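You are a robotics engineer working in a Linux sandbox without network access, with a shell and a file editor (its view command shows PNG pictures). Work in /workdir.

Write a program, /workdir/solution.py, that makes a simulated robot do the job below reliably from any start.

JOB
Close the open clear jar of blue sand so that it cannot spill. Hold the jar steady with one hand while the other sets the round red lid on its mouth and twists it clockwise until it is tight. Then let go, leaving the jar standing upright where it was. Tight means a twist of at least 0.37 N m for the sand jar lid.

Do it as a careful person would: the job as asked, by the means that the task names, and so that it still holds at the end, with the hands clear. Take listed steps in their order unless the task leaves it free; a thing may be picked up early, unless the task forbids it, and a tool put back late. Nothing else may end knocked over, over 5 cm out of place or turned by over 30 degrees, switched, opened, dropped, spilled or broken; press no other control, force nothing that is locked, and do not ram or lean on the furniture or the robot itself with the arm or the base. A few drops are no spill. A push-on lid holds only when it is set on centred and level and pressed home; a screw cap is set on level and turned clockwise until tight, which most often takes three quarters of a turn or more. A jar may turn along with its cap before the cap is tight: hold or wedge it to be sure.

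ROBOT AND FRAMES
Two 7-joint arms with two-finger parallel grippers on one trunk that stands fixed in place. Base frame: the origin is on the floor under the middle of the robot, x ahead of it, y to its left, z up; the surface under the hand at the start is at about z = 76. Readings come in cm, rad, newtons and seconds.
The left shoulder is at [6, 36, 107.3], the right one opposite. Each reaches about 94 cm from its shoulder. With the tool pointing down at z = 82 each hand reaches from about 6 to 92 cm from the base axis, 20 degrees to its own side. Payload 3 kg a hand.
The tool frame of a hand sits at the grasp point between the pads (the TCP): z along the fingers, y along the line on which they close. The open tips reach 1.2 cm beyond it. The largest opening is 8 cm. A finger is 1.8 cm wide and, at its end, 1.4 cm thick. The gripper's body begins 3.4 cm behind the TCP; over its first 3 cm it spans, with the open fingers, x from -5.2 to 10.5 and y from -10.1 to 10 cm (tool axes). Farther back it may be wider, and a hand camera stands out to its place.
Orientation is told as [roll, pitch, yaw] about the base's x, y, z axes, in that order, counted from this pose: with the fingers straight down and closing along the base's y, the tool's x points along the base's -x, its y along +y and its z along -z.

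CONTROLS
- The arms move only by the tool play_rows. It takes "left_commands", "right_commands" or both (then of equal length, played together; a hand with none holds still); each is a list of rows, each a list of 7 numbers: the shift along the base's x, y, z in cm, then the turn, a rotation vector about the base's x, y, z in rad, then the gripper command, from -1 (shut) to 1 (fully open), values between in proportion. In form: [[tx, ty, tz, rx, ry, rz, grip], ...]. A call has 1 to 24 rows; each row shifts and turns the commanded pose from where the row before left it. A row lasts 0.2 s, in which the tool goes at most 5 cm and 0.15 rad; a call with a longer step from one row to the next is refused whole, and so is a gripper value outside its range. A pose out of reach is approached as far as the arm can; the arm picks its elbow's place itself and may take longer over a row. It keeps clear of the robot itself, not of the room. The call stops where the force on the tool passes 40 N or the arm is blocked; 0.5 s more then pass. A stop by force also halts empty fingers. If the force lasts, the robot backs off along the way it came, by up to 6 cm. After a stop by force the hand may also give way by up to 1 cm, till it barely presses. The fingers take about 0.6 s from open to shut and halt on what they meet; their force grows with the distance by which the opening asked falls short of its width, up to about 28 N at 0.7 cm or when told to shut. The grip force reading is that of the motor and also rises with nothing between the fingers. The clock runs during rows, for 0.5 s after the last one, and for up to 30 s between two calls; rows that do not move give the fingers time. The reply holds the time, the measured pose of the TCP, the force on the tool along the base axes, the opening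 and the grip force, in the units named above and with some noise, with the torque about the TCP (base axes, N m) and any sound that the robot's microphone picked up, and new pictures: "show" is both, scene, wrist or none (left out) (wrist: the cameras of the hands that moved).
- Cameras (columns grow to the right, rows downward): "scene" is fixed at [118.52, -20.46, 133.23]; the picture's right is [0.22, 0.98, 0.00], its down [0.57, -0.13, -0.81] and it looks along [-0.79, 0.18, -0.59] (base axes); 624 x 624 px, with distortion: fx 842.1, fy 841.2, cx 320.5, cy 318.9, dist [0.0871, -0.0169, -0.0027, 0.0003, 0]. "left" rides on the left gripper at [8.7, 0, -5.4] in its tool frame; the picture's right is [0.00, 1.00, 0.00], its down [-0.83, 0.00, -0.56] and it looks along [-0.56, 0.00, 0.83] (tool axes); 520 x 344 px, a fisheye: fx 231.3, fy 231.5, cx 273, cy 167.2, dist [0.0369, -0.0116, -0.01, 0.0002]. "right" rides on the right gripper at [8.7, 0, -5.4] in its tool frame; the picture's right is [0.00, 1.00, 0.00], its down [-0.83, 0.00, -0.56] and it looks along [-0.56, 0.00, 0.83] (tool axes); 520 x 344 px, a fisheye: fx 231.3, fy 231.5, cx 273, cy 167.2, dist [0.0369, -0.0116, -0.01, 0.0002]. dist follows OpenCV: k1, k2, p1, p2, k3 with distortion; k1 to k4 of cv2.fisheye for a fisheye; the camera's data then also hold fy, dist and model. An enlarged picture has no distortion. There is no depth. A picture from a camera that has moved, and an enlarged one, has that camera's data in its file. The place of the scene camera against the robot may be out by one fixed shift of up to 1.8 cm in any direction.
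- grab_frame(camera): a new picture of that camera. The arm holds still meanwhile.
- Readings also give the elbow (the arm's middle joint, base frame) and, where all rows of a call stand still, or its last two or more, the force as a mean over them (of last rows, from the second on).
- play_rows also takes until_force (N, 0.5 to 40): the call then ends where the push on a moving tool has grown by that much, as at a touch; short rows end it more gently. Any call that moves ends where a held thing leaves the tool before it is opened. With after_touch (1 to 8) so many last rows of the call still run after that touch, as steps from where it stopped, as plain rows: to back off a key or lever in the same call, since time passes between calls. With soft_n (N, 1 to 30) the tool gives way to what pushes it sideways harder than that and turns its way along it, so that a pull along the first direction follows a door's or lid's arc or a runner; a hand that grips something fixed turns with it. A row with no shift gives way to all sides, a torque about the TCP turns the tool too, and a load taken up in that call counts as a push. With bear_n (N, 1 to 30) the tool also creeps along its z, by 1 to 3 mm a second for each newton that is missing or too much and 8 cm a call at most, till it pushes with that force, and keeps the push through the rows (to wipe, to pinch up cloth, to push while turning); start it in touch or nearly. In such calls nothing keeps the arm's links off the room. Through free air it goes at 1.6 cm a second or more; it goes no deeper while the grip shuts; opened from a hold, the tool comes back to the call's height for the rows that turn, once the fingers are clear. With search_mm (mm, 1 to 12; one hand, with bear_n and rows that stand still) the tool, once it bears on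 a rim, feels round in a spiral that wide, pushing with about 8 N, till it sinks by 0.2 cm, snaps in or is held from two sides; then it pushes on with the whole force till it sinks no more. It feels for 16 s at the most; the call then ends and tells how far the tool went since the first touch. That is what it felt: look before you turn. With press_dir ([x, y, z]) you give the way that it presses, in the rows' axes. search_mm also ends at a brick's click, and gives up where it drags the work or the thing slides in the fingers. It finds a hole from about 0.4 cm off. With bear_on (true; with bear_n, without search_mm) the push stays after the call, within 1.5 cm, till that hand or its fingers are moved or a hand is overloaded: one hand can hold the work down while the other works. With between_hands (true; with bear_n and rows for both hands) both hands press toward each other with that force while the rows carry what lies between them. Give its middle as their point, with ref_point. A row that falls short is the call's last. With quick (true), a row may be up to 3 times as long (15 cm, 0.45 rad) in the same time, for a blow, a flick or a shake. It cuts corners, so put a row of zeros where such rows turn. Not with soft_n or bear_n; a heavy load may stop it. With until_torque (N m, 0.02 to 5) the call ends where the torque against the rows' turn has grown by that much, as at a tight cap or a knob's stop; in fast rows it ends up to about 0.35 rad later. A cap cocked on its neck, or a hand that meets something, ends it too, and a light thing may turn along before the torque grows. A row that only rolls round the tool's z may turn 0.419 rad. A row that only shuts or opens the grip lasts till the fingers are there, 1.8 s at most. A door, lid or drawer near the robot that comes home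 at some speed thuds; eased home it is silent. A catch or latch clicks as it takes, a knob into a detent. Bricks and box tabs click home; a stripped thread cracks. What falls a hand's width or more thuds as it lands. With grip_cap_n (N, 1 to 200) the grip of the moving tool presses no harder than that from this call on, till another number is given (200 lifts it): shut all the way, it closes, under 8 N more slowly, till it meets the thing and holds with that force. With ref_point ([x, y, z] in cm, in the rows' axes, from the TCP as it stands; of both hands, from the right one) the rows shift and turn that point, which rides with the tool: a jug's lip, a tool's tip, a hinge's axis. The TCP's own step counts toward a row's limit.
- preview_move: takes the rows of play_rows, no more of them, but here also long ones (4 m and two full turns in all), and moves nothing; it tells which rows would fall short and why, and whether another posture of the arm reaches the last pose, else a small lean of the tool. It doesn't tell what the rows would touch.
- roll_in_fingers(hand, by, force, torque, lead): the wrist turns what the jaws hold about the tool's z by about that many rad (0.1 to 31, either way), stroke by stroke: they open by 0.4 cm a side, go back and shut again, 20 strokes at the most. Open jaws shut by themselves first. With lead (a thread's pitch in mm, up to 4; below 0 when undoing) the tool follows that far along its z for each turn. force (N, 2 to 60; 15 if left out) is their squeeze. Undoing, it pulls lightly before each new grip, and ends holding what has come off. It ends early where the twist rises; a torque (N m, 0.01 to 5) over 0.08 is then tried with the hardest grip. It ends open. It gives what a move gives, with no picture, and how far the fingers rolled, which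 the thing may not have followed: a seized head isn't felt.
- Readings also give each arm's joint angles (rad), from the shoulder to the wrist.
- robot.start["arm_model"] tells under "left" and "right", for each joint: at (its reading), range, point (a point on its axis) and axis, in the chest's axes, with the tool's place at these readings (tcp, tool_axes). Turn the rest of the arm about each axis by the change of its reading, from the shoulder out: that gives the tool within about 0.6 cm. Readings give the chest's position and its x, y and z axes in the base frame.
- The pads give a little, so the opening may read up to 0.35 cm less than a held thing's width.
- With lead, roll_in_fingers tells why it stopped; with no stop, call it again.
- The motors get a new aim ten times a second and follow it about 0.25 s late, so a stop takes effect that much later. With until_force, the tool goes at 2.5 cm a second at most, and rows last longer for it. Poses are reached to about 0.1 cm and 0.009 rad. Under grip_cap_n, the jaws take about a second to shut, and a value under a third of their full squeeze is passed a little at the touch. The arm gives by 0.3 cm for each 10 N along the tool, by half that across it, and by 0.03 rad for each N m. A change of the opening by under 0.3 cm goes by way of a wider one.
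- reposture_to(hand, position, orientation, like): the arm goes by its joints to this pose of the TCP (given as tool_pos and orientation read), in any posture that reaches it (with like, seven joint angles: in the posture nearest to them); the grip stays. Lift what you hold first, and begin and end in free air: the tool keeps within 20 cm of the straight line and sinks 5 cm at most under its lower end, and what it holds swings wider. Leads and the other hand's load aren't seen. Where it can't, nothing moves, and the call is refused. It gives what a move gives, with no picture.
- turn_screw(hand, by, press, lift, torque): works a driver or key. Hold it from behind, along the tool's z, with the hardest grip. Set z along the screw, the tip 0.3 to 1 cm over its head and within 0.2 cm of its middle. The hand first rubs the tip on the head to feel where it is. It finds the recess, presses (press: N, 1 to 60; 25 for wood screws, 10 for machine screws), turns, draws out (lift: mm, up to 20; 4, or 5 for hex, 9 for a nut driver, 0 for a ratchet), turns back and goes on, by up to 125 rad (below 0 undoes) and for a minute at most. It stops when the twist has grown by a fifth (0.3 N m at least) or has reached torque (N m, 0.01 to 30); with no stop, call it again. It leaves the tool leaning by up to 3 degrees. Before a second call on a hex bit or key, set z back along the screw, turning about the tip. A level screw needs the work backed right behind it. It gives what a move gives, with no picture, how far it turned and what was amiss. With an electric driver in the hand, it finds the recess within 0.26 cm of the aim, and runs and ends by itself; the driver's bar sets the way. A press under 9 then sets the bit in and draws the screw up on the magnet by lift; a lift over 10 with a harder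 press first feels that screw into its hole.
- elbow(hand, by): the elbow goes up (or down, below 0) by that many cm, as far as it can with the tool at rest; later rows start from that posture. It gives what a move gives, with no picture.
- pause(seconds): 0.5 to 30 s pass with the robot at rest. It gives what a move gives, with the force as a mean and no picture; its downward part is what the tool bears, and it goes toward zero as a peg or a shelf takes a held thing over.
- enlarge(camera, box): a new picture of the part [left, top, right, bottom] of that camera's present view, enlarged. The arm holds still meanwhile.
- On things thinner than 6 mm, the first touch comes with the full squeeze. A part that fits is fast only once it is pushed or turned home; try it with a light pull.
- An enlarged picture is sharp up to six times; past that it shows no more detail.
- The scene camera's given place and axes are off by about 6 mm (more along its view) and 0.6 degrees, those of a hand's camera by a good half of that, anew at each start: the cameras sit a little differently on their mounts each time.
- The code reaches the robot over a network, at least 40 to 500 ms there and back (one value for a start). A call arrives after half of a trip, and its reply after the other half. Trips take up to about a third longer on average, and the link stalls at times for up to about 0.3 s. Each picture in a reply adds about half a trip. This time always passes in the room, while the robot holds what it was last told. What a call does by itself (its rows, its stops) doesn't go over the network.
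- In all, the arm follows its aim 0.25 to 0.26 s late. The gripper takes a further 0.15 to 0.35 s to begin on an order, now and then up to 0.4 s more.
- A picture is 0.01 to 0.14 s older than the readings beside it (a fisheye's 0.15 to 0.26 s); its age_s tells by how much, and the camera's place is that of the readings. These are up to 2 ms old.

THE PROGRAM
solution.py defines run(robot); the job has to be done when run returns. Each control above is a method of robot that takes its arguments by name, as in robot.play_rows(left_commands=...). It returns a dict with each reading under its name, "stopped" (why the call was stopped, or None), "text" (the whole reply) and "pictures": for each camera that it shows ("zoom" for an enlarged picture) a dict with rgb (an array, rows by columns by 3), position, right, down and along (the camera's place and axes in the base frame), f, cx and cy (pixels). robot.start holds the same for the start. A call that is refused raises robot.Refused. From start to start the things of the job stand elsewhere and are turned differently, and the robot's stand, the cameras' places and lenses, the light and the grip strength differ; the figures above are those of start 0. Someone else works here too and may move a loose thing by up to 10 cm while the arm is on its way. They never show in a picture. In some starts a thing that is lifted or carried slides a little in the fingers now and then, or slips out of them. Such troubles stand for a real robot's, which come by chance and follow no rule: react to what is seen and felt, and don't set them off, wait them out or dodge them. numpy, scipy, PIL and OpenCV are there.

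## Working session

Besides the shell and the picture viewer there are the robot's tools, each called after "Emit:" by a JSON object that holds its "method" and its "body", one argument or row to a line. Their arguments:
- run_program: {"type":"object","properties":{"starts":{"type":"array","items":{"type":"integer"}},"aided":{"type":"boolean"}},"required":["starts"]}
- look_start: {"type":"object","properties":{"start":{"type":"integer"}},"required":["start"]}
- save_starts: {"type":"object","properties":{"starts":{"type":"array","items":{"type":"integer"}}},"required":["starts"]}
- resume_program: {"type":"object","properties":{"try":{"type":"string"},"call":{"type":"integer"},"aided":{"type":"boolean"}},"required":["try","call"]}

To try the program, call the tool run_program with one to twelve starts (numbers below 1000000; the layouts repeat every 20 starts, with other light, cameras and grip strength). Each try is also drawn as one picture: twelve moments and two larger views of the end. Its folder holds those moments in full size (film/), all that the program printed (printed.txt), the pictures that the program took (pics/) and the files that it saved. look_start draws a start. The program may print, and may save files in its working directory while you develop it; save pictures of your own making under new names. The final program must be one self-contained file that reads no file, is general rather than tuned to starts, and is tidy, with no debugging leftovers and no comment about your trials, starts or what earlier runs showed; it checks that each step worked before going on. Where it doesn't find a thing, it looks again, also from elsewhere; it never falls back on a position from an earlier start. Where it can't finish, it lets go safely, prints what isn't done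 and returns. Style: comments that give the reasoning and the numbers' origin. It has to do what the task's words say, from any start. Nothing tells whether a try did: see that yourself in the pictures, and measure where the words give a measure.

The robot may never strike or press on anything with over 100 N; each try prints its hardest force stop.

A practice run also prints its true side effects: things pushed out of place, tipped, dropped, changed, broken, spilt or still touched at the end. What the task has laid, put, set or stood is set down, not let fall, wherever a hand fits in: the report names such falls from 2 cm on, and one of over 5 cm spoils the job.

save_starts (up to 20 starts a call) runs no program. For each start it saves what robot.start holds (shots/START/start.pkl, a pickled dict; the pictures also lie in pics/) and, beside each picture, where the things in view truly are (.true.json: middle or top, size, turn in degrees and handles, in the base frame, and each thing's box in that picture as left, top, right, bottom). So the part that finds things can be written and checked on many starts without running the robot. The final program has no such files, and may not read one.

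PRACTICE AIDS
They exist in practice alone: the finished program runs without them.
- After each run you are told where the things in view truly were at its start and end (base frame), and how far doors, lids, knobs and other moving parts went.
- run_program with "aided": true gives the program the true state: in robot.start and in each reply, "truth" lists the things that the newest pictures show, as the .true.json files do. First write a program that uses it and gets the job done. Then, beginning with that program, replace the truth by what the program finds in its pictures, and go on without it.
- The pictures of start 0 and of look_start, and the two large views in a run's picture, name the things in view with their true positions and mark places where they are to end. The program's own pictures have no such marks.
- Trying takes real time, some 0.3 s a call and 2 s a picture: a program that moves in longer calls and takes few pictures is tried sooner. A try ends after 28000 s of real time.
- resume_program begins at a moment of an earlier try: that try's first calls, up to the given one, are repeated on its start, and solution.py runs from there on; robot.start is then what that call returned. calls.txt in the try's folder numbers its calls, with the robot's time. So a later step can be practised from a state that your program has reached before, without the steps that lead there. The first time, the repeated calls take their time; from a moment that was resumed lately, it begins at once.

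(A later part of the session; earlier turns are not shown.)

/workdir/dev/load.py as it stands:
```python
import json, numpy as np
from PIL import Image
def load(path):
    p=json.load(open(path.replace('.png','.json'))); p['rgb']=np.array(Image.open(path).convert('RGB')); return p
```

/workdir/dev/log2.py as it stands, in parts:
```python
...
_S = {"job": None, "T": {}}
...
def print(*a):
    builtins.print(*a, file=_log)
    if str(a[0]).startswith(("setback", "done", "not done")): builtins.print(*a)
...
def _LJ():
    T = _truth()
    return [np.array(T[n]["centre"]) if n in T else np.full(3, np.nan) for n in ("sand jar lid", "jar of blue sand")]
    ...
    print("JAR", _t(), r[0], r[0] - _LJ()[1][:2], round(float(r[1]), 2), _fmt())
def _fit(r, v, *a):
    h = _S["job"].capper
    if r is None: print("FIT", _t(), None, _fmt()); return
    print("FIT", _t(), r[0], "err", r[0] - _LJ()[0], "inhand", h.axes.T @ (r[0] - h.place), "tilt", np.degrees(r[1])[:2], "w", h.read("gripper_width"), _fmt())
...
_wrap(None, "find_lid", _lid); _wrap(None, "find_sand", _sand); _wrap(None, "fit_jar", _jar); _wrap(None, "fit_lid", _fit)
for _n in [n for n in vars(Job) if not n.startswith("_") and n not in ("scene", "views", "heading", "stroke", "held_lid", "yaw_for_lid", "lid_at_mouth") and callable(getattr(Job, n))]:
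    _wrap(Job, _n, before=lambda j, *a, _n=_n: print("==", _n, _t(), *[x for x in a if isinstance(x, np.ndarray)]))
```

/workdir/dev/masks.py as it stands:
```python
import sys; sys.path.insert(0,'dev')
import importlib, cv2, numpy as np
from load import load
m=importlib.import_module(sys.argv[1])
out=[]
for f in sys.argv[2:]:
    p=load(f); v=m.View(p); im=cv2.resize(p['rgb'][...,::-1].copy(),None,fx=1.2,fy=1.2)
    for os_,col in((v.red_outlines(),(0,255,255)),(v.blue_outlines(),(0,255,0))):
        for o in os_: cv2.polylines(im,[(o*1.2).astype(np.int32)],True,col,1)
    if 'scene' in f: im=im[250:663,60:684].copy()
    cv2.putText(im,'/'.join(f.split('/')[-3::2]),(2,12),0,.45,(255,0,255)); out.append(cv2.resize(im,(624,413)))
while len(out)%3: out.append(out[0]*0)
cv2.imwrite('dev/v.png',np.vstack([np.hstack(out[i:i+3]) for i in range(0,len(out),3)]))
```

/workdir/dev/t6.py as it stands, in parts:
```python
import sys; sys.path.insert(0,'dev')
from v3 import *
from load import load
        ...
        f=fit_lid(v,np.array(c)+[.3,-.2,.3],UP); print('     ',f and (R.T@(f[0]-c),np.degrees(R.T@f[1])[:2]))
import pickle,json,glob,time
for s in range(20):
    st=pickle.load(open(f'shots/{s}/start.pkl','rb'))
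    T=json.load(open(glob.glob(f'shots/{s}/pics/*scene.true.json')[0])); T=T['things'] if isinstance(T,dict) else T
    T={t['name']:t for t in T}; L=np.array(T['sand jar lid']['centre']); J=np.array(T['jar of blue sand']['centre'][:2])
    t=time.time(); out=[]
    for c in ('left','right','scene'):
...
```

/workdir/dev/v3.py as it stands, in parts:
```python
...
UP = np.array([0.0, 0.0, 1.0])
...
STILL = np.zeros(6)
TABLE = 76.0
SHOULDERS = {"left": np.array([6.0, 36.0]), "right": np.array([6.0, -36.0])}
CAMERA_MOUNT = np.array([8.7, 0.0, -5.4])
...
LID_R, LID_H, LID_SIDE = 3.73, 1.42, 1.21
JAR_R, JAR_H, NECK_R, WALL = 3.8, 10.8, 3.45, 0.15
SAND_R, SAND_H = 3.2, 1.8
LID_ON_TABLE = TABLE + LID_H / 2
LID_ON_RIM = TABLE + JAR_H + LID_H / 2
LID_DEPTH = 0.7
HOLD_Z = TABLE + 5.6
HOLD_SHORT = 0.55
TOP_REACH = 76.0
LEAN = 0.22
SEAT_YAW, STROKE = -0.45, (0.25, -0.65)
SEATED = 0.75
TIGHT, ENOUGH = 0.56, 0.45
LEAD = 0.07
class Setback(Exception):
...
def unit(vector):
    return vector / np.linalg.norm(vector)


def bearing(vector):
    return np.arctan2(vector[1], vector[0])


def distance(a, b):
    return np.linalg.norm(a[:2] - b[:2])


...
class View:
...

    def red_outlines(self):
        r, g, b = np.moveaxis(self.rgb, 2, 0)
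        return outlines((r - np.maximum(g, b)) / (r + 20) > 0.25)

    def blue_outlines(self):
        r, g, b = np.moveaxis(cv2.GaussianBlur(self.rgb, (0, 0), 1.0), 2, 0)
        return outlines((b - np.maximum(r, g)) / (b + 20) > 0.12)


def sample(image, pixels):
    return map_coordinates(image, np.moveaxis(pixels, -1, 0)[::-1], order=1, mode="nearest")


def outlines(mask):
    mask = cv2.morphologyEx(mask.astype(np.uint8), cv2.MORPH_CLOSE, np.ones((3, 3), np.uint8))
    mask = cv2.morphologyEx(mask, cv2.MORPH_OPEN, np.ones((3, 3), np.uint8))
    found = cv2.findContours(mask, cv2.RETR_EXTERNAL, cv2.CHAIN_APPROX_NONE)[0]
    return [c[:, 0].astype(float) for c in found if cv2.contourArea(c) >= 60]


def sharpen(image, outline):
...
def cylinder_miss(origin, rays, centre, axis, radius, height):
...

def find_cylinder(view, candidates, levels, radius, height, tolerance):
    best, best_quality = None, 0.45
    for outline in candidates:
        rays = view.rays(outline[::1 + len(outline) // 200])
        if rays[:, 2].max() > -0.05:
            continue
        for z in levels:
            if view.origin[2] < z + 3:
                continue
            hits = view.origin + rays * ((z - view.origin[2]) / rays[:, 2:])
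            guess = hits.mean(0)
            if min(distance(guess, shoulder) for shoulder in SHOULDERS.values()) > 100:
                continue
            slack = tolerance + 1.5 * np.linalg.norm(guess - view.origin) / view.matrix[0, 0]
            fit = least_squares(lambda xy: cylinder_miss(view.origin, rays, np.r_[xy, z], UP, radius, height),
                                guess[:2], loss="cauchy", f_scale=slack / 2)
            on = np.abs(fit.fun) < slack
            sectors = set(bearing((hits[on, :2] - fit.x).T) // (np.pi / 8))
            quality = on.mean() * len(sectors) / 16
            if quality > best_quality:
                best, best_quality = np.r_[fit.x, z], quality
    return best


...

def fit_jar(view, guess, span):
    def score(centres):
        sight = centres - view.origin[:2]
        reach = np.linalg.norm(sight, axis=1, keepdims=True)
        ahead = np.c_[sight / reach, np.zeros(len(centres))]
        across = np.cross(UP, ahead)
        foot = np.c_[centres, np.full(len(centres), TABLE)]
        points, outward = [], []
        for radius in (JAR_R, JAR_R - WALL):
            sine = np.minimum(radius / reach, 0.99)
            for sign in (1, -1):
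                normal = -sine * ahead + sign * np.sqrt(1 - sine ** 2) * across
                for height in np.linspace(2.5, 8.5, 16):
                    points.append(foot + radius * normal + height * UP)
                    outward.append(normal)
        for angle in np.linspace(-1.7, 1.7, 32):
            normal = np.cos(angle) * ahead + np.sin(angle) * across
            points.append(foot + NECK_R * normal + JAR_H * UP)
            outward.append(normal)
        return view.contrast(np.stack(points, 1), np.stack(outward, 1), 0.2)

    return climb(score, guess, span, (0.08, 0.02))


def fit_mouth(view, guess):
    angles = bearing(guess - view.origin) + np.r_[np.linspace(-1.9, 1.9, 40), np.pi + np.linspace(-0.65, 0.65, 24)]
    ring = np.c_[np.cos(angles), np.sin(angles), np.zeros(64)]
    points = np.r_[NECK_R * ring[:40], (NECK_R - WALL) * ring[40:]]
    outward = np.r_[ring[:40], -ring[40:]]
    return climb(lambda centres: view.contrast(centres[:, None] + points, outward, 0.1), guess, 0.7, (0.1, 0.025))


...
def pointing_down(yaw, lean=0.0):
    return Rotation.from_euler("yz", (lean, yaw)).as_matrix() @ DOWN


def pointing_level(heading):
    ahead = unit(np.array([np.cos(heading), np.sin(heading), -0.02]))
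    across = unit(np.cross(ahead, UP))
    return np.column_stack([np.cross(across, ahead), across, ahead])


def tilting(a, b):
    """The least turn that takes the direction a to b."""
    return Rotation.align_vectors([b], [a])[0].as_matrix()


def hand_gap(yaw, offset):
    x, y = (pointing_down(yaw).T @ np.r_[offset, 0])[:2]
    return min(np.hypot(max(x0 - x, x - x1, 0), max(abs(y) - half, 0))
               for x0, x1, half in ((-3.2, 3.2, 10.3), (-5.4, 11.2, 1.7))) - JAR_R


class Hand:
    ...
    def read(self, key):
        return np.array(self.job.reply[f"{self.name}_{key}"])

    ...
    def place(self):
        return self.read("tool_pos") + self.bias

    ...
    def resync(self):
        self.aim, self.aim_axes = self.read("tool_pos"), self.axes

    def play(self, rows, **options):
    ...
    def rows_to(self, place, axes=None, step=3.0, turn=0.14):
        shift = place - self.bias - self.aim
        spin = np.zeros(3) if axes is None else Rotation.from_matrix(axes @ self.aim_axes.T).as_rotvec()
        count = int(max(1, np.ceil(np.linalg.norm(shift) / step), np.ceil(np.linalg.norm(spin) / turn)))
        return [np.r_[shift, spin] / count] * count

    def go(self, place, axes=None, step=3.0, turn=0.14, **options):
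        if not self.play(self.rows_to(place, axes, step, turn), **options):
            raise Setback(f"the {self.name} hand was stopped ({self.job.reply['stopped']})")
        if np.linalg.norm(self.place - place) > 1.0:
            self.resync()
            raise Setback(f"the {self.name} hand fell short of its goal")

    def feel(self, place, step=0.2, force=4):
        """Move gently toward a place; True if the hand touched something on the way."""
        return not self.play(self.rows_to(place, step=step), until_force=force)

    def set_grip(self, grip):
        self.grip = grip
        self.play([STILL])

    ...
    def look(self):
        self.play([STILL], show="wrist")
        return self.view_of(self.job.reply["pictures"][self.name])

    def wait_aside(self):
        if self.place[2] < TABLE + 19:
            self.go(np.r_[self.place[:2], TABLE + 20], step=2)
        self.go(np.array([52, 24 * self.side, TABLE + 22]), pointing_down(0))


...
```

View /workdir/runs/015_start1/film.png

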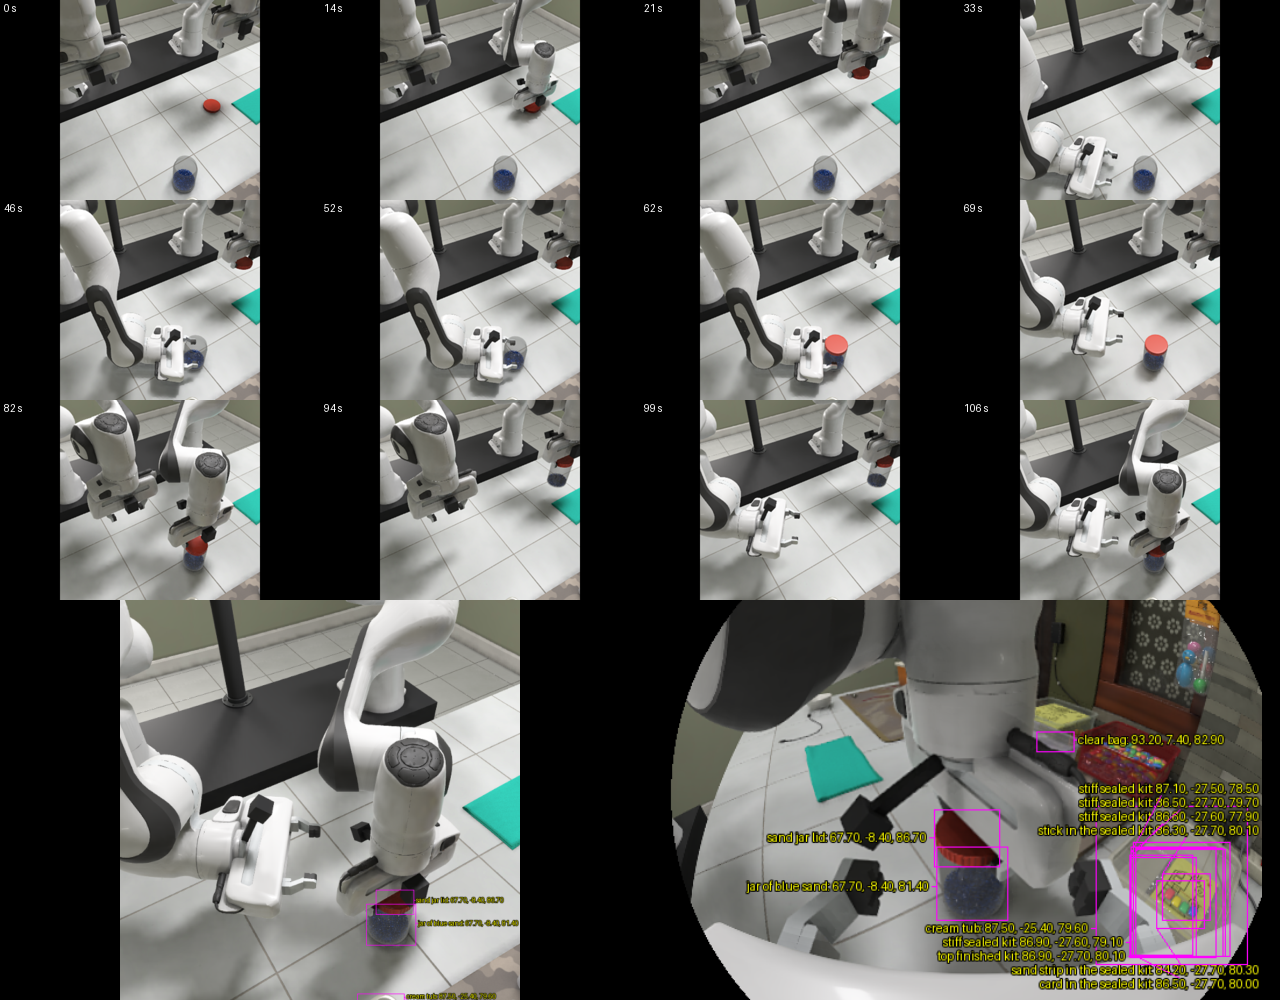

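```bash
cd /workdir && P=runs/015_start1/pics; ls $P/*.png | xargs -n1 basename | tr '\n' ' '; python3 dev/masks.py v3 $(ls $P/*left.png | sed -n '7,9p') $(ls runs/015_start10/pics/*right.png | sed -n '8,10p'); sed -E 's/ q=\[[^]]*\]//; s/array//g' runs/015_start10/log.txt | sed -n '/== seat_lid/,/== twist/p' | cut -c1-180;  sed -E 's/ q=\[[^]]*\]//; s/array//g' runs/015_start9/log.txt | sed -n '/== seat_lid/,/== twist/p' | cut -c1-180; grep -h -o 'g=[0-9.]*' runs/015_start*/log.txt | cut -c3-4 | sort -n | uniq -c | tr '\n' ';'
```

```text
000_left.png 000_right.png 000_scene.png 001_left.png 003_left.png 006_left.png 008_left.png 014_left.png 019_left.png 022_right.png 024_right.png 027_right.png 029_right.png 034_right.png 043_right.png 044_left.png 047_left.png 056_left.png 059_left.png 061_left.png 063_left.png 068_left.png 074_left.png 077_right.png == seat_lid t=54
  . t=57.0 l p=[74.71  4.23 95.85] F=[ 0.9 -0.4  0.1] M=[-0.03 -0.01  0.02] oM=0.04 w=7.19 g=35.1  
  . t=57.8 l p=[74.73  4.23 95.8 ] F=[-0.08 -0.3   0.02] M=[ 0.02 -0.02  0.03] oM=-0.01 w=7.19 g=34.5  
FIT t=58 [74.81  4.3  94.77] err [ 0.01  0.   -0.03] inhand [-0.13  0.    1.02] tilt [-0.48 -0.46] w 7.19 L[74.8, 4.3, 94.8]y-67t0 J[74.3, 4.5, 81.4]y14t0
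  . t=59.8 l p=[74.36  4.07 89.15] F=[-0.1  0.4  0.6] M=[ 0.04  0.01 -0.01] oM=0.02 w=7.19 g=35.2  
  . t=60.6 r p=[73.95  3.91 81.57] F=[-0.34 -0.29  0.17] M=[ 0.01  0.02 -0.03] oM=-0.01 w=7.41 g=37.7  
FIT t=61 [74.52  4.03 88.27] err [ 0.12 -0.07  0.17] inhand [-0.14 -0.13  0.88] tilt [ 0.21 -0.54] w 7.19 L[74.4, 4.1, 88.1]y-67t1 J[74.2, 4.5, 81.4]y14t0
  . t=61.5 l p=[74.38  4.16 89.06] F=[0.5 0.  0.4] M=[0.02 0.02 0.03] oM=0.0 w=7.19 g=34.6  
  . t=63.3 l p=[74.3   4.26 88.54] F=[0.  0.  1.5] M=[0.01 0.   0.01] oM=0.02 w=7.19 g=34.8 stopped in row 6 (left hand): the force on the tool changed by as much as was asked; the
  . t=64.1 r p=[73.95  3.91 81.57] F=[-0.14 -0.22 -0.12] M=[0.01 0.02 0.02] oM=-0.01 w=7.41 g=38.4  
FIT t=64 [74.46  4.23 87.63] err [ 0.06 -0.07  0.13] inhand [-0.14 -0.12  0.9 ] tilt [ 0.04 -0.73] w 7.19 L[74.4, 4.3, 87.5]y-67t1 J[74.2, 4.5, 81.4]y14t0
  . t=69.9 l p=[74.12  4.28 87.77] F=[0.96 1.34 6.55] M=[ 0.01 -0.02  0.02] oM=-0.03 w=7.19 g=35.1 stopped in row 3 (left hand): it sank and bears again, or is held from two sides;
  . t=70.7 r p=[73.91  3.84 81.55] F=[ 0.15 -0.09  0.26] M=[-0.01  0.03  0.03] oM=-0.01 w=7.42 g=37.2  
FIT t=71 [74.29  4.28 86.8 ] err [ 0.09 -0.02  0.1 ] inhand [-0.17 -0.1   0.96] tilt [-0.36 -1.24] w 7.19 L[74.2, 4.3, 86.7]y-67t0 J[74.2, 4.3, 81.4]y12t0
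== twist t=71
== seat_lid t=66
  . t=69.3 l p=[67.08 -7.25 95.9 ] F=[-0.8 -0.2  0. ] M=[0.   0.04 0.01] oM=0.0 w=7.38 g=24.2  
  . t=70.4 l p=[67.05 -7.22 95.89] F=[ 0.16 -0.19 -0.18] M=[-0.03 -0.01  0.  ] oM=-0.02 w=7.38 g=23.7  
FIT t=70 [67.16 -7.15 95.28] err [0.06 0.05 0.08] inhand [-0.04 -0.02  0.62] tilt [-0.37 -0.46] w 7.38 L[67.1, -7.2, 95.2]y-61t0 J[67.3, -7.7, 81.4]y171t0
  . t=73.0 l p=[67.02 -7.47 88.98] F=[ 0.8 -0.7  0. ] M=[0.   0.02 0.01] oM=0.01 w=7.38 g=24.2  
  . t=74.0 r p=[67.07 -8.09 81.62] F=[-0.09 -0.2   0.42] M=[-0.03 -0.02 -0.03] oM=0.0 w=7.5 g=24.0  
FIT t=74 [66.88 -7.44 88.47] err [-0.22  0.06  0.17] inhand [0.19 0.07 0.56] tilt [-0.4  -0.53] w 7.38 L[67.1, -7.5, 88.3]y-61t1 J[67.3, -7.7, 81.4]y171t0
  . t=75.2 l p=[67.24 -7.52 89.08] F=[-0.1 -1.2  0.4] M=[-0.01  0.01  0.01] oM=0.01 w=7.38 g=23.7  
  . t=77.7 l p=[67.31 -7.43 88.18] F=[-0.1  0.5  0.9] M=[-0.01 -0.05  0.  ] oM=-0.02 w=7.38 g=23.9 stopped in row 8 (left hand): the force on the tool changed by as much as was ask
  . t=78.7 r p=[67.03 -8.06 81.62] F=[-0.83  0.38 -0.08] M=[-0.03 -0.06  0.01] oM=-0.03 w=7.51 g=23.8  
FIT t=79 [67.16 -7.32 87.58] err [-0.14  0.08  0.08] inhand [0.14 0.1  0.61] tilt [-0.64 -0.58] w 7.38 L[67.3, -7.4, 87.5]y-61t1 J[67.3, -7.7, 81.4]y171t0
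  . t=82.6 l p=[67.24 -7.68 87.46] F=[-1.3   0.26  5.69] M=[ 0.02 -0.02 -0.01] oM=-0.02 w=7.38 g=23.5 stopped in row 3 (left hand): it sank and bears again, or is held from two sid
  . t=83.7 r p=[67.06 -8.02 81.58] F=[0.41 0.59 0.04] M=[ 0.01 -0.02  0.02] oM=0.01 w=7.51 g=23.9  
FIT t=84 [67.17 -7.59 86.82] err [-0.13  0.01  0.02] inhand [0.1  0.1  0.65] tilt [-0.88 -0.85] w 7.38 L[67.3, -7.6, 86.8]y-61t0 J[67.3, -7.7, 81.4]y171t0
== twist t=84
    279 0.;     14 19;     10 20;     27 22;     65 23;     31 24;      3 34;      3 35;     38 36;     57 37;     24 38;     28 40;     33 41;
```

View /workdir/dev/v.png

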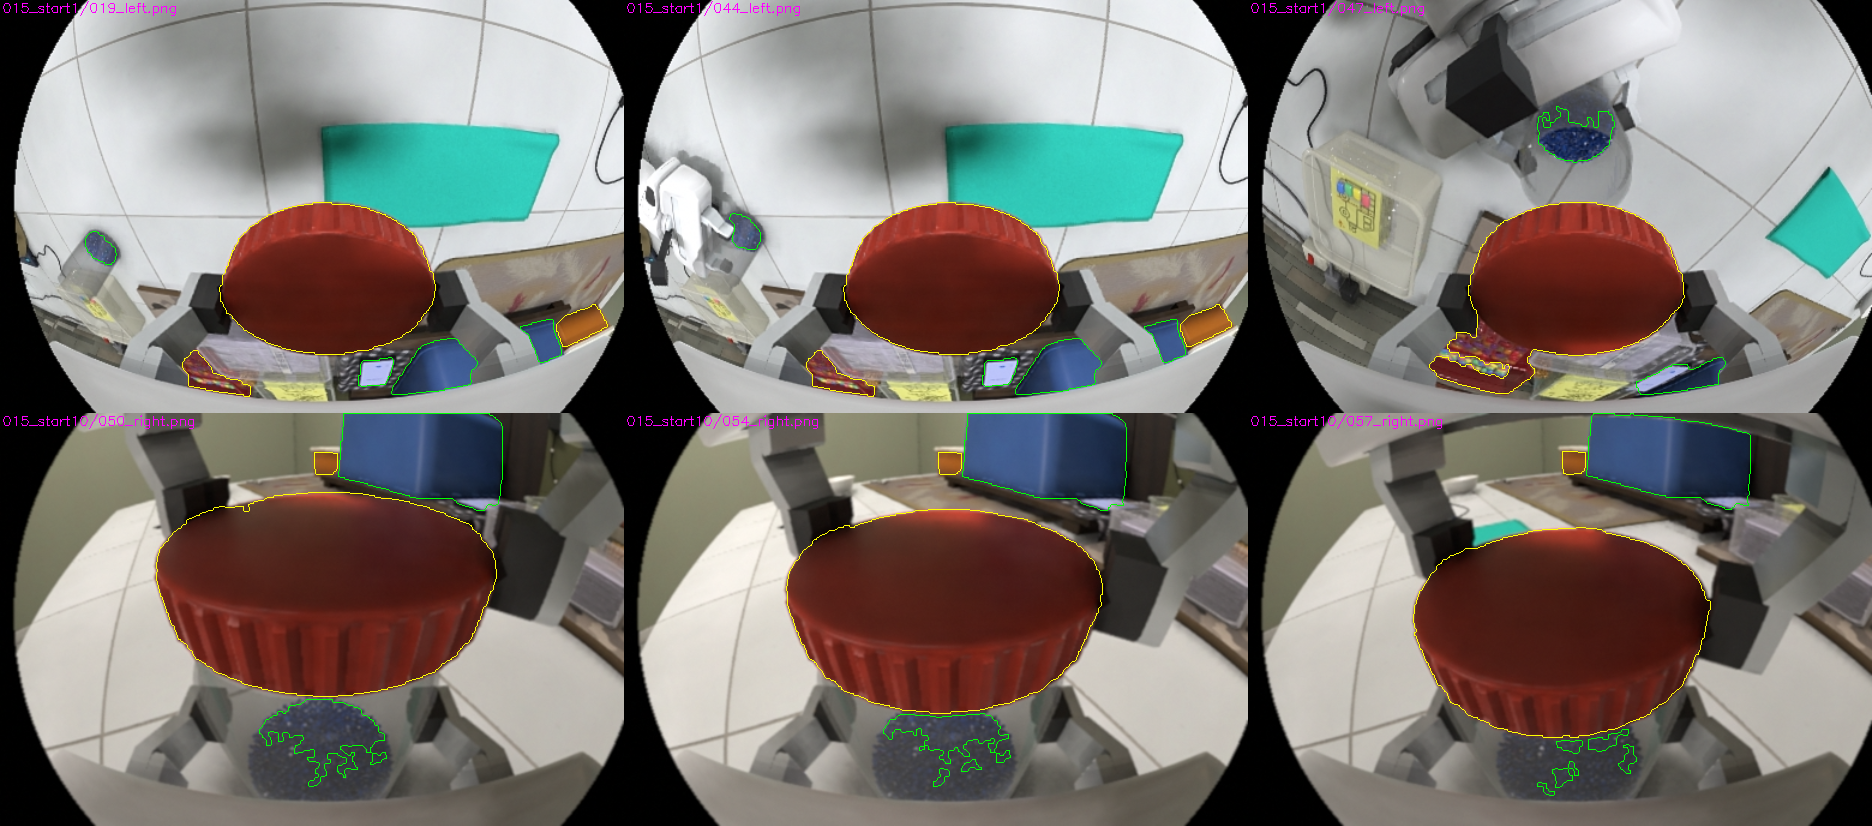

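```bash
cd /workdir && sed -E 's/ q=\[[^]]*\]//; s/array//g' runs/015_start10/log.txt | sed -n '/== pick_lid/,/== hold_jar/p' | grep -v -E '^(SAND|LID)' | tail -12 | cut -c1-170; grep ^FIT runs/015_start10/log.txt | sed -n 4,5p | cut -c1-170;  for s in 1 2 9 10 12 18; do echo "--- $s $(grep -o 'g=[0-9.]*' runs/015_start$s/log.txt | sort | tail -1)"; sed -n '/== twist/,$p' runs/015_start$s/log.txt | grep '^  \. .* l p' | grep -v 'w=[78]\.[09]' | sed -E 's/.*F=\[([^]]*)\] M=\[[^]]* ([-0-9.]+) *\] oM=([-0-9.]+).*/\2/' | tail -12 | tr '\n' ' '; echo; grep ^FIT runs/015_start$s/log.txt | tail -1 | cut -c1-200; done
```

```text
  . t=11.3 l p=[70.    9.99 79.94] F=[ 0.9 -0.1  0.3] M=[-0.01  0.   -0.01] oM=0.04 w=7.98 g=0.0  
  . t=14.3 l p=[70.08 10.14 77.22] F=[-0.5  0.4 -0.3] M=[0.03 0.02 0.  ] oM=-0.01 w=7.98 g=0.1 stopped in row 12 (left hand): the force on the tool changed by as much as 
  . t=15.1 l p=[69.97  9.94 77.44] F=[ 0.7  0.2 -0.7] M=[-0.02 -0.01  0.02] oM=-0.01 w=7.98 g=0.0  
  . t=16.8 l p=[69.98  9.96 77.45] F=[ 0.01  0.13 -0.03] M=[ 0.   -0.01 -0.01] oM=-0.01 w=7.29 g=37.8  
  . t=17.6 l p=[69.98  9.96 77.46] F=[ 0.    0.02 -0.01] M=[ 0.02 -0.01  0.  ] oM=-0.02 w=7.29 g=37.6  
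FIT t=18 [70.06  9.96 76.74] err [ 0.06 -0.04  0.04] inhand [-0.06 -0.    0.74] tilt [-0.38  0.  ] w 7.29 L[70.0, 10.0, 76.7]y-90t0 J[80.2, 6.5, 81.4]y13t0
  . t=19.3 l p=[69.97  9.83 79.58] F=[ 0.8 -0.1 -0.6] M=[-0.05  0.01 -0.04] oM=0.0 w=7.29 g=38.3  
  . t=21.7 l p=[69.98  9.9  95.93] F=[0.1 0.1 0.1] M=[0.01 0.01 0.03] oM=0.01 w=7.29 g=37.9  
  . t=23.9 l p=[52.16 23.86 97.88] F=[ 0.5  0.6 -0.7] M=[0.06 0.03 0.02] oM=0.01 w=7.29 g=37.9  
  . t=24.6 l p=[52.16 23.81 97.92] F=[ 0.12  0.02 -0.29] M=[-0.02 -0.02 -0.01] oM=-0.03 w=7.29 g=38.0  
FIT t=25 [52.27 23.76 97.17] err [ 0.07 -0.04 -0.03] inhand [-0.09 -0.01  0.75] tilt [-0.35 -0.35] w 7.29 L[52.2, 23.8, 97.2]y-106t0 J[80.2, 6.5, 81.4]y13t0
== hold_jar t=25
FIT t=54 [52.28 23.76 97.16] err [ 0.08 -0.04 -0.04] inhand [-0.08  0.01  0.74] tilt [-0.32 -0.37] w 7.29 L[52.2, 23.8, 97.2]y-106t0 J[74.3, 4.4, 81.4]y14t0
FIT t=58 [74.81  4.3  94.77] err [ 0.01  0.   -0.03] inhand [-0.13  0.    1.02] tilt [-0.48 -0.46] w 7.19 L[74.8, 4.3, 94.8]y-67t0 J[74.3, 4.5, 81.4]y14t0
--- 1 g=20.4

FIT t=95 [51.99 24.14 98.4 ] err [-0.01  0.04  0.1 ] inhand [ 0.03 -0.03 -0.32] tilt [-0.24  0.23] w 7.38 L[52.0, 24.1, 98.3]y-56t0 J[52.0, 24.1, 93.0]y59t0
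--- 2 g=37.8
0.05 0.06 0.04 0.01 0.06 0.06 0.15 0.45 0.03 0.45 0.54 0.54 
FIT t=160 [68.4  -6.24 86.51] err [-0.    0.16  0.01] inhand [0.03 0.2  0.74] tilt [ 0.12 -0.8 ] w 8.0 L[68.4, -6.4, 86.5]y47t0 J[68.4, -6.3, 81.4]y76t0
--- 9 g=24.6
0.05 0.05 -0.01 0.02 0.01 0.1 0.35 -0.01 0.52 0.48 0.52 0.63 
FIT t=175 [67.15 -7.62 86.51] err [-0.15  0.08  0.11] inhand [-0.21  0.23  1.03] tilt [-0.8  -0.98] w 8.01 L[67.3, -7.7, 86.4]y37t0 J[67.3, -7.7, 81.4]y171t0
--- 10 g=38.4
0.06 0.01 0.03 0.08 0.13 0.43 0. 0.46 0.52 0.55 0.54 0.63 
FIT t=148 [74.29  4.25 86.52] err [ 0.09 -0.05  0.12] inhand [ 0.01 -0.15  0.63] tilt [-0.12 -0.6 ] w 7.99 L[74.2, 4.3, 86.4]y31t0 J[74.2, 4.3, 81.4]y12t0
--- 12 g=41.9
0. 0.07 0.03 0.03 0.05 0.08 0.06 0.48 0.04 0.37 0.51 0.62 
FIT t=153 [75.57  7.33 86.53] err [-0.13  0.03  0.03] inhand [0.04 0.22 0.82] tilt [-0.55 -0.98] w 7.99 L[75.7, 7.3, 86.5]y10t0 J[75.7, 7.3, 81.4]y-133t0
--- 18 g=23.5
0.1 0.08 0.04 0.05 0.01 0.02 0.03 0.13 0.43 -0.02 0.48 0.57 
FIT t=171 [71.54 -1.65 86.56] err [ 0.04 -0.05  0.06] inhand [ 0.   -0.    0.56] tilt [-0.06 -0.23] w 8.04 L[71.5, -1.6, 86.5]y46t0 J[71.5, -1.6, 81.4]y158t0
```

```bash
cd /workdir && python3 - <<'EOF'
s=open('dev/v3.py').read()
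def rep(a,b):
    global s
    assert s.count(a)==1,(s.count(a),a)
    s=s.replace(a,b)
def between(a,b,new):
    global s
    i=s.index(a); j=s.index(b,i) if b else len(s); s=s[:i]+new+s[j:]
between("    def red_outlines(self):","def sample(",'''    def red_outlines(self):
        r, g, b = np.moveaxis(self.rgb, 2, 0)
        for level in (0.25, 0.4, 0.15):
            yield outlines((r - np.maximum(g, b)) / (r + 20) > level)

    def blue_outlines(self):
        r, g, b = np.moveaxis(cv2.GaussianBlur(self.rgb, (0, 0), 1.0), 2, 0)
        for level in (0.12, 0.07, 0.2):
            yield outlines((b - np.maximum(r, g)) / (b + 20) > level)


''')
between("def find_cylinder(","def fit_jar(",'''def coverage(spokes):
    return len(set(bearing(spokes.T) // (np.pi / 12))) / 24


def match_cylinder(view, outline, z, radius, height, tolerance):
    rays = view.rays(outline[::1 + len(outline) // 200])
    if rays[:, 2].max() > -0.05:
        return 0, None
    hits = view.origin + rays * ((z - view.origin[2]) / rays[:, 2:])
    guess = hits.mean(0)
    if min(distance(guess, shoulder) for shoulder in SHOULDERS.values()) > 100:
        return 0, None
    slack = tolerance + 1.5 * np.linalg.norm(guess - view.origin) / view.matrix[0, 0]
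    fit = least_squares(lambda xy: cylinder_miss(view.origin, rays, np.r_[xy, z], UP, radius, height),
                        guess[:2], loss="cauchy", f_scale=slack / 2)
    on = np.abs(fit.fun) < slack
    return on.mean() * coverage(hits[on, :2] - fit.x), np.r_[fit.x, z]


def find_cylinder(view, outline_sets, levels, *shape):
    best = 0.5, None
    for found in outline_sets:
        matches = [match_cylinder(view, outline, z, *shape) for outline in found for z in levels]
        best = max([best, *matches], key=lambda match: match[0])
        if best[0] > 0.8:
            break
    return best[1]


def find_lid(view):
    return find_cylinder(view, view.red_outlines(), (LID_ON_TABLE, LID_ON_RIM, LID_SEATED), LID_R, LID_SIDE, 0.25)


def find_sand(view):
    found = find_cylinder(view, view.blue_outlines(), (TABLE + 0.2 + SAND_H / 2,), SAND_R, SAND_H, 0.35)
    return None if found is None else found[:2]


def fit_lid(view, centre, axis):
    u = unit(np.cross(axis, view.axes[0]))
    sideways = np.array([u, np.cross(axis, u)])

    def pose(p):
        return centre + p[:3], unit(axis + p[3:] @ sideways)

    def miss(p, rays):
        return cylinder_miss(view.origin, rays, *pose(p), LID_R, LID_SIDE)

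    best = 0.6, None
    for found in view.red_outlines():
        edges = [sharpen(view.rgb @ (1, -0.5, -0.5), outline)[::2] for outline in found if len(outline) > 150]
        if not edges:
            continue
        pixels = np.concatenate(edges)
        rays = view.rays(pixels)
        near = (miss(np.zeros(5), rays) < 2) & (rays @ (centre - view.origin) > 0)
        pixels, rays = pixels[near], rays[near]
        for tilt in (0, 0.3, -0.3) if near.any() else ():
            p = np.array([0, 0, 0, tilt, 0.0])
            for scale in (0.4, 0.15, 0.05):
                p = least_squares(lambda p: np.r_[miss(p, rays), 0.3 * p[3:]], p, loss="arctan", f_scale=scale,
                                  max_nfev=30).x
            cover = coverage(pixels[np.abs(miss(p, rays)) < 0.07] - view.pixels(pose(p)[0]))
            if cover > best[0] and np.linalg.norm(p[:3]) < 2.5:
                best = cover, pose(p)
            if best[0] > 0.85:
                return best[1]
    return best[1]


''')
rep("LID_DEPTH = 0.7","LID_SEATED = LID_ON_RIM - 0.75\nLID_DEPTH = 0.7\nCLEAR_Z, HIGH_Z = TABLE + 16, TABLE + 20\nGUARD = 8")
rep("\nSEATED = 0.75","")
between("def tilting(","def hand_gap(","")
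between("    def wait_aside(self):",None,'''    def rise(self, z):
        if self.place[2] < z - 0.5:
            self.go(np.r_[self.place[:2], z], step=2)

    def wait_aside(self, z=HIGH_Z):
        self.rise(z)
        self.go(np.array([52, 24 * self.side, z]), pointing_down(0))


# ---------------------------------------------------------------- the job

class Job:
    def __init__(self, robot):
        self.robot, self.reply = robot, robot.start
        self.capper, self.holder = Hand(self, "left"), Hand(self, "right")
        self.lid = self.jar = self.mouth = self.home = None
        self.lid_on_jar = False
        self.in_hand = None
        self.turned = 0.0
        self.tightness = None

    def views(self):
        hands = (self.capper, self.holder)
        yield from (hand.look() for hand in hands)
        yield View(self.robot.grab_frame(camera="scene")["pictures"]["scene"])
        for x, y, yaw in ((70, 15, 0.0), (55, 18, 1.0), (40, 20, 0.0)):
            for hand in hands:
                hand.go(np.array([x, y * hand.side, TABLE + 28]), pointing_down(-yaw * hand.side))
                view = hand.look()
                hand.wait_aside()
                yield view

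    def survey(self):
        need_lid = not self.capper.holding
        lid = jar = None
        for view in self.views():
            jar = find_sand(view) if jar is None else jar
            lid = find_lid(view) if lid is None and need_lid else lid
            if jar is None:
                continue
            self.jar = jar
            if not need_lid:
                return
            if lid is not None and (lid[2] == LID_ON_TABLE or distance(lid, jar) < JAR_R + 1):
                self.lid, self.lid_on_jar = lid, lid[2] > LID_ON_TABLE
                return
            lid = None
        raise Setback(f"the {'jar' if jar is None else 'lid'} is nowhere to be seen")

    def axes_for_lid(self):
        hand = self.capper
        if self.lid_on_jar:
            return pointing_down(bearing(self.holder.axes[:, 2]) + SEAT_YAW)
        yaws = bearing(self.lid[:2] - hand.shoulder) + np.linspace(-3.3, 1.8, 60)
        gaps = np.array([hand_gap(yaw, self.jar - self.lid[:2]) for yaw in yaws])
        best = np.argmax(np.minimum(gaps, 3) - 0.1 * np.abs(yaws))
        return pointing_down(yaws[best])

    def hover_over_lid(self):
        hand = self.capper
        axes = self.axes_for_lid()
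        hand.go(np.r_[self.lid[:2], HIGH_Z], axes)
        for z in (self.lid[2] + 7.5, self.lid[2] + 3.2):
            view = hand.look()
            lid, jar = find_lid(view), None if self.lid_on_jar else find_sand(view)
            if lid is None or abs(lid[2] - self.lid[2]) > 2:
                raise Setback("the lid is no longer under the hand")
            moved = distance(lid, self.lid) > 2.5 or jar is not None and distance(jar, self.jar) > 2.5
            self.lid = lid
            if moved:
                self.jar = self.jar if jar is None else jar
                hand.rise(HIGH_Z)
                return None
            hand.go(np.r_[self.lid[:2], z], until_force=GUARD)
        pose = fit_lid(hand.look(), self.lid, UP)
        if pose is None:
            hand.rise(HIGH_Z)
        return pose

    def grip_lid(self):
        hand = self.capper
        for _ in range(4):
            if (pose := self.hover_over_lid()) is not None:
                break
        else:
            raise Setback("the lid could not be made out from close by")
        self.lid = pose[0]
        hand.go(np.r_[self.lid[:2], hand.place[2]])
        if hand.feel(self.lid + (LID_DEPTH if self.lid_on_jar else -0.2) * UP, step=0.3):
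            if hand.place[2] > self.lid[2] + 1.5:
                raise Setback("a finger landed on the lid")
            hand.go(np.r_[self.lid[:2], hand.place[2] + 0.2])
        hand.set_grip(-1.0)
        self.in_hand = hand.axes.T @ (self.lid - hand.place), hand.axes.T @ UP
        self.check_lid_in_hand()

    def check_lid_in_hand(self):
        hand = self.capper
        if not hand.holding:
            raise Setback("the lid is not in the fingers")
        pose = fit_lid(hand.look(), *self.held_lid())
        if pose is not None:
            self.in_hand = hand.axes.T @ (pose[0] - hand.place), hand.axes.T @ pose[1]

    def held_lid(self):
        hand = self.capper
        return hand.place + hand.axes @ self.in_hand[0], hand.axes @ self.in_hand[1]

    def pick_lid(self):
        hand = self.capper
        self.grip_lid()
        hand.go(hand.place + 2 * UP, step=0.5)
        hand.wait_aside(CLEAR_Z)
        self.check_lid_in_hand()

    def heading(self, spot):
        return bearing(spot - self.holder.shoulder) - self.holder.side * 0.55

    def approach_jar(self):
        hand = self.holder
        axes = pointing_level(self.heading(self.jar))
        ahead = axes[:2, 2]
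        hand.go(np.r_[self.jar - 13 * ahead, HIGH_Z], axes)
        for back, z in ((12, TABLE + 13), (11, HOLD_Z), (6.5, HOLD_Z), (6.5, HOLD_Z)):
            view = hand.look()
            sand = find_sand(view)
            if sand is None:
                raise Setback("the jar is no longer before the hand")
            jar, _ = fit_jar(view, sand, 0.6)
            moved, self.jar = distance(jar, self.jar) > 2.5, jar
            if moved:
                hand.rise(HIGH_Z)
                return False
            hand.go(np.r_[self.jar - back * ahead, z], until_force=GUARD)
        hand.go(np.r_[self.jar - HOLD_SHORT * ahead, HOLD_Z], step=0.5, until_force=GUARD)
        return True

    def hold_jar(self):
        if not any(self.approach_jar() for _ in range(4)):
            raise Setback("the jar does not stay put")
        self.grip_jar()
        if self.home is None:
            self.home = self.jar

    def grip_jar(self):
        hand = self.holder
        hand.set_grip(-1.0)
        if not hand.holding:
            raise Setback("the jar is not in the fingers")
        self.mouth = np.r_[(hand.place + HOLD_SHORT * hand.axes[:, 2])[:2], TABLE + JAR_H]
        if not self.lid_on_jar:
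            mouth, score = fit_mouth(hand.look(), self.mouth)
            self.mouth = mouth if score > 0.3 else self.mouth
        self.jar = self.mouth[:2]

    def carry_jar(self, spot):
        hand = self.holder
        axes = pointing_level(self.heading(spot))
        tcp = spot + (axes @ hand.axes.T @ np.r_[hand.place[:2] - self.jar, 0])[:2]
        hand.go(np.r_[hand.place[:2], HOLD_Z + 0.6], step=0.2)
        hand.go(np.r_[tcp, HOLD_Z + 0.6], axes, step=1.0, turn=0.03)
        self.jar = spot
        self.set_jar_down()
        hand.go(np.r_[tcp, HOLD_Z])

    def set_jar_down(self):
        hand = self.holder
        if hand.holding and hand.place[2] > HOLD_Z + 0.2:
            hand.feel(np.r_[hand.place[:2], HOLD_Z - 0.2], step=0.15, force=3)
        hand.set_grip(1.0)

    def bring_jar_in_reach(self):
        if distance(self.jar, self.capper.shoulder) <= TOP_REACH:
            return
        line = np.linspace(self.jar, (62, 0), 60)
        self.carry_jar(next(spot for spot in line if distance(spot, self.capper.shoulder) < TOP_REACH - 1))
        self.grip_jar()

    def lid_at_mouth(self, expected):
        pose = fit_lid(self.holder.look(), expected, UP)
        if pose is None:
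            raise Setback("the lid is not to be seen at the jar's mouth")
        return pose

    def bring_lid_over_mouth(self):
        hand = self.capper
        self.check_lid_in_hand()
        x, _, z = self.in_hand[1]
        axes = pointing_down(bearing(self.holder.axes[:, 2]) + SEAT_YAW, np.clip(np.arctan2(-x, -z), -0.1, 0.45))
        offset = axes @ self.in_hand[0]
        hand.go(np.r_[self.jar - offset[:2], CLEAR_Z], axes)
        hand.go(np.r_[self.jar, LID_ON_RIM + 0.8] - offset, until_force=GUARD)

    def seat_lid(self):
        hand = self.capper

        def rise_above_seat():
            centre, _ = self.lid_at_mouth(self.held_lid()[0])
            return centre - self.mouth - (LID_SEATED - TABLE - JAR_H) * UP

        for _ in range(3):
            off = rise_above_seat()
            if off[2] < 0.35:
                break
            self.turned = 0.0
            seat = hand.place - off
            hand.feel(np.r_[hand.place[:2], seat[2] + 1.4])
            hand.go(np.r_[seat[:2], hand.place[2]])
            if not hand.feel(seat - 0.6 * UP) or not hand.holding:
                raise Setback("the lid did not meet the jar")
            self.lid_on_jar = True
            if hand.place[2] > seat[2] + 0.25:
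                hand.play([STILL] * 3, bear_n=8, search_mm=6)
                hand.resync()
        else:
            raise Setback("the lid does not go over the neck")
        self.lid = self.held_lid()[0]

    def regrip_lid(self, pivot, yaw):
        hand = self.capper
        hand.set_grip(1.0)
        hand.go(pivot, pointing_down(bearing(-hand.axes[:, 0]), LEAN), turn=0.1)
        hand.go(pivot, pointing_down(yaw, LEAN))
        centre, axis = self.lid_at_mouth(pivot - LID_DEPTH * UP)
        if axis[2] < np.cos(0.06):
            raise Setback("the lid sits askew")
        hand.set_grip(-1.0)
        if not hand.holding:
            raise Setback("the lid is not in the fingers")

    def twist_lid(self):
        hand = self.capper
        first, last = bearing(self.holder.axes[:, 2]) + np.array(STROKE)
        pivot, yaw = self.lid + LID_DEPTH * UP, last
        torque = strained = 0.0
        while torque < TIGHT and not (strained > 0.4 and torque > ENOUGH):
            if self.turned > 10 or strained > 0.6:
                raise Setback("the lid turns without getting tight")
            if yaw - last < 0.03:
                yaw = first
                self.regrip_lid(pivot, yaw)
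            angle = min(yaw - last, 0.225 if torque < 0.17 else 0.07 if torque < 0.42 else 0.03)
            yaw, pivot = yaw - angle, pivot - LEAD * angle * UP
            self.turned += angle
            strained += angle * (torque > 0.3)
            if not hand.play(hand.rows_to(pivot, pointing_down(yaw, LEAN), turn=0.08) + [STILL] * 2):
                raise Setback(f"the twist was stopped ({self.reply['stopped']})")
            pivot = pivot + np.clip(0.02 * hand.read("mean force"), -0.1, 0.1)
            torque = (hand.read("moment")[2] - self.holder.read("moment")[2]) / 2
        hand.set_grip(1.0)
        self.lid, axis = self.lid_at_mouth(pivot - LID_DEPTH * UP)
        if self.turned < np.pi or axis[2] < np.cos(0.06):
            raise Setback("the lid jammed before it was down")
        self.tightness = torque

    def withdraw_capper(self):
        hand = self.capper
        if hand.grip < 0 and (self.lid_on_jar or not hand.holding):
            hand.set_grip(1.0)
        hand.wait_aside(CLEAR_Z if hand.holding else HIGH_Z)

    def withdraw_holder(self):
        hand = self.holder
        if hand.grip < 0:
            self.set_jar_down()
        if hand.place[2] < HIGH_Z - 1 and distance(hand.place, self.jar) < 8:
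            hand.go(hand.place - 11 * np.r_[hand.axes[:2, 2], 0], step=1)

    def close_jar(self):
        self.survey()
        if not self.lid_on_jar and not self.capper.holding:
            self.pick_lid()
        self.hold_jar()
        if self.tightness is None:
            self.bring_jar_in_reach()
            if self.capper.holding:
                self.bring_lid_over_mouth()
            else:
                self.lid = np.r_[self.jar, self.lid[2]]
                self.grip_lid()
            self.seat_lid()
            self.twist_lid()
            self.withdraw_capper()
        if distance(self.jar, self.home) > 0.5:
            self.carry_jar(self.home)
        self.withdraw_holder()
        pose = fit_lid(self.holder.look(), np.r_[self.home, self.lid[2]], UP)
        if pose is None or distance(pose[0], self.home) > 1.5:
            raise Setback("the closed jar is not to be seen at its place")
        self.holder.wait_aside()

    def clear_hands(self):
        for step in (self.withdraw_capper, self.withdraw_holder, self.holder.wait_aside):
            try:
                step()
            except Setback as setback:
                print("setback while clearing the hands:", setback)


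def run(robot):
    job = Job(robot)
    for _ in range(4):
        try:
            job.close_jar()
            print(f"done: the lid is tight at {job.tightness:.2f} N m")
            return
        except Setback as setback:
            print("setback:", setback)
            job.clear_hands()
    print("not done")
''')
open('dev/v4.py','w').write(s)
s=open('dev/log2.py').read()
s=s.replace('"lid_at_mouth")','"lid_at_mouth", "axes_for_lid", "check_lid_in_hand", "set_jar_down")')
s=s.replace('''def _fit(r, v, *a):
    h = _S["job"].capper''','''import pickle
_fits = []
def _fit(r, v, *a):
    _fits.append((v.origin, v.axes, a, _LJ()[0]))
    pickle.dump(_fits, open("fits.pkl", "wb"))
    h = _S["job"].capper''')
open('dev/log2.py','w').write(s)
EOF
cat > dev/t10.py <<'EOF'
# robustness of fit_lid on recorded pictures: perturbed starting poses
import sys,glob,time,re; sys.path.insert(0,'dev')
from v4 import *
from load import load
np.set_printoptions(precision=2,suppress=True,linewidth=200)
M=np.array([[0,1,0],[-0.83,0,-0.56],[-0.56,0,0.83]]); M=M/np.linalg.norm(M,axis=1,keepdims=True)
rng=np.random.default_rng(0)
def test(f,c=None):
    v=View(load(f)); R=(np.linalg.inv(M)@v.axes).T; tcp=v.origin-R@CAMERA_MOUNT
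    c=tcp+0.7*R[:,2] if c is None else np.array(c)
    t=time.time(); ref=fit_lid(v,c,UP); t=time.time()-t
    if ref is None: print(f,None); return
    out=[]
    for _ in range(8):
        r=fit_lid(v,ref[0]+rng.normal(size=3)*0.5,unit(UP+np.r_[rng.normal(size=2)*0.15,0]))
        out.append(np.nan if r is None else np.linalg.norm(r[0]-ref[0]))
    print(f[5:],ref[0]-c,np.degrees(ref[1][:2]),round(t,2),np.array(out))
for k in('014','019','047'): test(f'runs/015_start1/pics/{k}_left.png')
test('runs/013_start0/pics/049_left.png'); test('runs/013_start0/pics/054_left.png')
for k,c in(('050',[74.4,4.1,88.1]),('057',[74.2,4.3,86.7])): test(f'runs/015_start10/pics/{k}_right.png',c)
EOF
python3 dev/t10.py; sed -i 's/from v3 import/from v4 import/' dev/t6.py; python3 dev/t6.py | tail -20 | grep None
```

```text
015_start1/pics/014_left.png [-0.4   0.03 -0.01] [-0.27  0.56] 0.03 [0. 0. 0. 0. 0. 0. 0. 0.]
015_start1/pics/019_left.png [-0.39  0.02 -0.01] [-0.65  0.37] 0.02 [0. 0. 0. 0. 0. 0. 0. 0.]
015_start1/pics/047_left.png [-0.35 -0.18 -0.01] [-1.12  0.13] 0.05 [0. 0. 0. 0. 0. 0. 0. 0.]
013_start0/pics/049_left.png [-0.02  0.18  0.22] [ 0.18 -0.26] 0.31 [0. 0. 0. 0. 0. 0. 0. 0.]
runs/013_start0/pics/054_left.png None
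015_start10/pics/050_right.png [ 0.05  0.58 -0.16] [ 0.24 -0.54] 0.03 [0. 0. 0. 0. 0. 0. 0. 0.]
015_start10/pics/057_right.png [ 0.01  0.63 -0.24] [-0.34 -1.26] 0.03 [0. 0. 0. 0. 0. 0. 0. 0.]
10 [0.16 0.18 0.01] [0.29 0.13] [-0.04 -1.19  0.01] None [0.5  0.87 0.01] [0.14 0.81] 0.2
```

```bash
cd /workdir && cat dev/v4.py dev/log2.py > solution.py && cat > dev/summ.py <<'EOF'
import sys,glob,re,numpy as np
for d in sorted(glob.glob(f'/workdir/runs/{sys.argv[1]}_*'),key=lambda d:int(d.split('start')[1])):
    L=open(d+'/log.txt').read()
    ev=[]
    # jumps of true lid / jar before they are first gripped
    pos={'L':None,'J':None}; done={'L':False,'J':False}
    for l in L.split('\n'):
        if l.startswith('== grip_jar'): done['J']=True
        if ' l p=' in l and re.search(r'w=7\.[0-6]',l): done['L']=True
        for k in 'LJ':
            m=re.search(k+r'\[([-0-9., ]+)\]y',l)
            if m:
                p=np.array(eval(m.group(1)))
                if pos[k] is not None and not done[k] and np.linalg.norm(p-pos[k])>0.6: ev.append(f"{k} moved {pos[k][:2]}->{p[:2]} {re.search(r't=[0-9]+',l).group(0)}")
                pos[k]=p
    g=max([float(x) for x in re.findall(r'g=([0-9.]+)',L)] or [0])
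    steps=[l[3:].split()[0] for l in L.split('\n') if l.startswith('== ')]
    F=max(np.linalg.norm([float(x) for x in f.replace(',',' ').split()]) for f in re.findall(r'F=\[([^]]*)\]',L))
    ms=[l for l in L.split('\n') if l.startswith(('setback','done','not done'))]
    pre=L.split('== twist_lid')[0]
    ih=re.findall(r'inhand (\[[^]]*\]) tilt (\[[^]]*\]) w ([0-9.]+)',pre.split('== seat_lid')[0])[1:]
    print(d.split('/')[-1],f'grip {g:.0f} maxF {F:.0f} search {L.count("it sank")}',f"hover {steps.count('hover_over_lid')} appr {steps.count('approach_jar')} nofit {len(re.findall(r'FIT t=[0-9]+ None',L))}",*ev,'| depth',*[x[0].strip('[]').split()[2] for x in ih],'|',*[m[:90] for m in ms])
EOF
```

```text
(no output)
```

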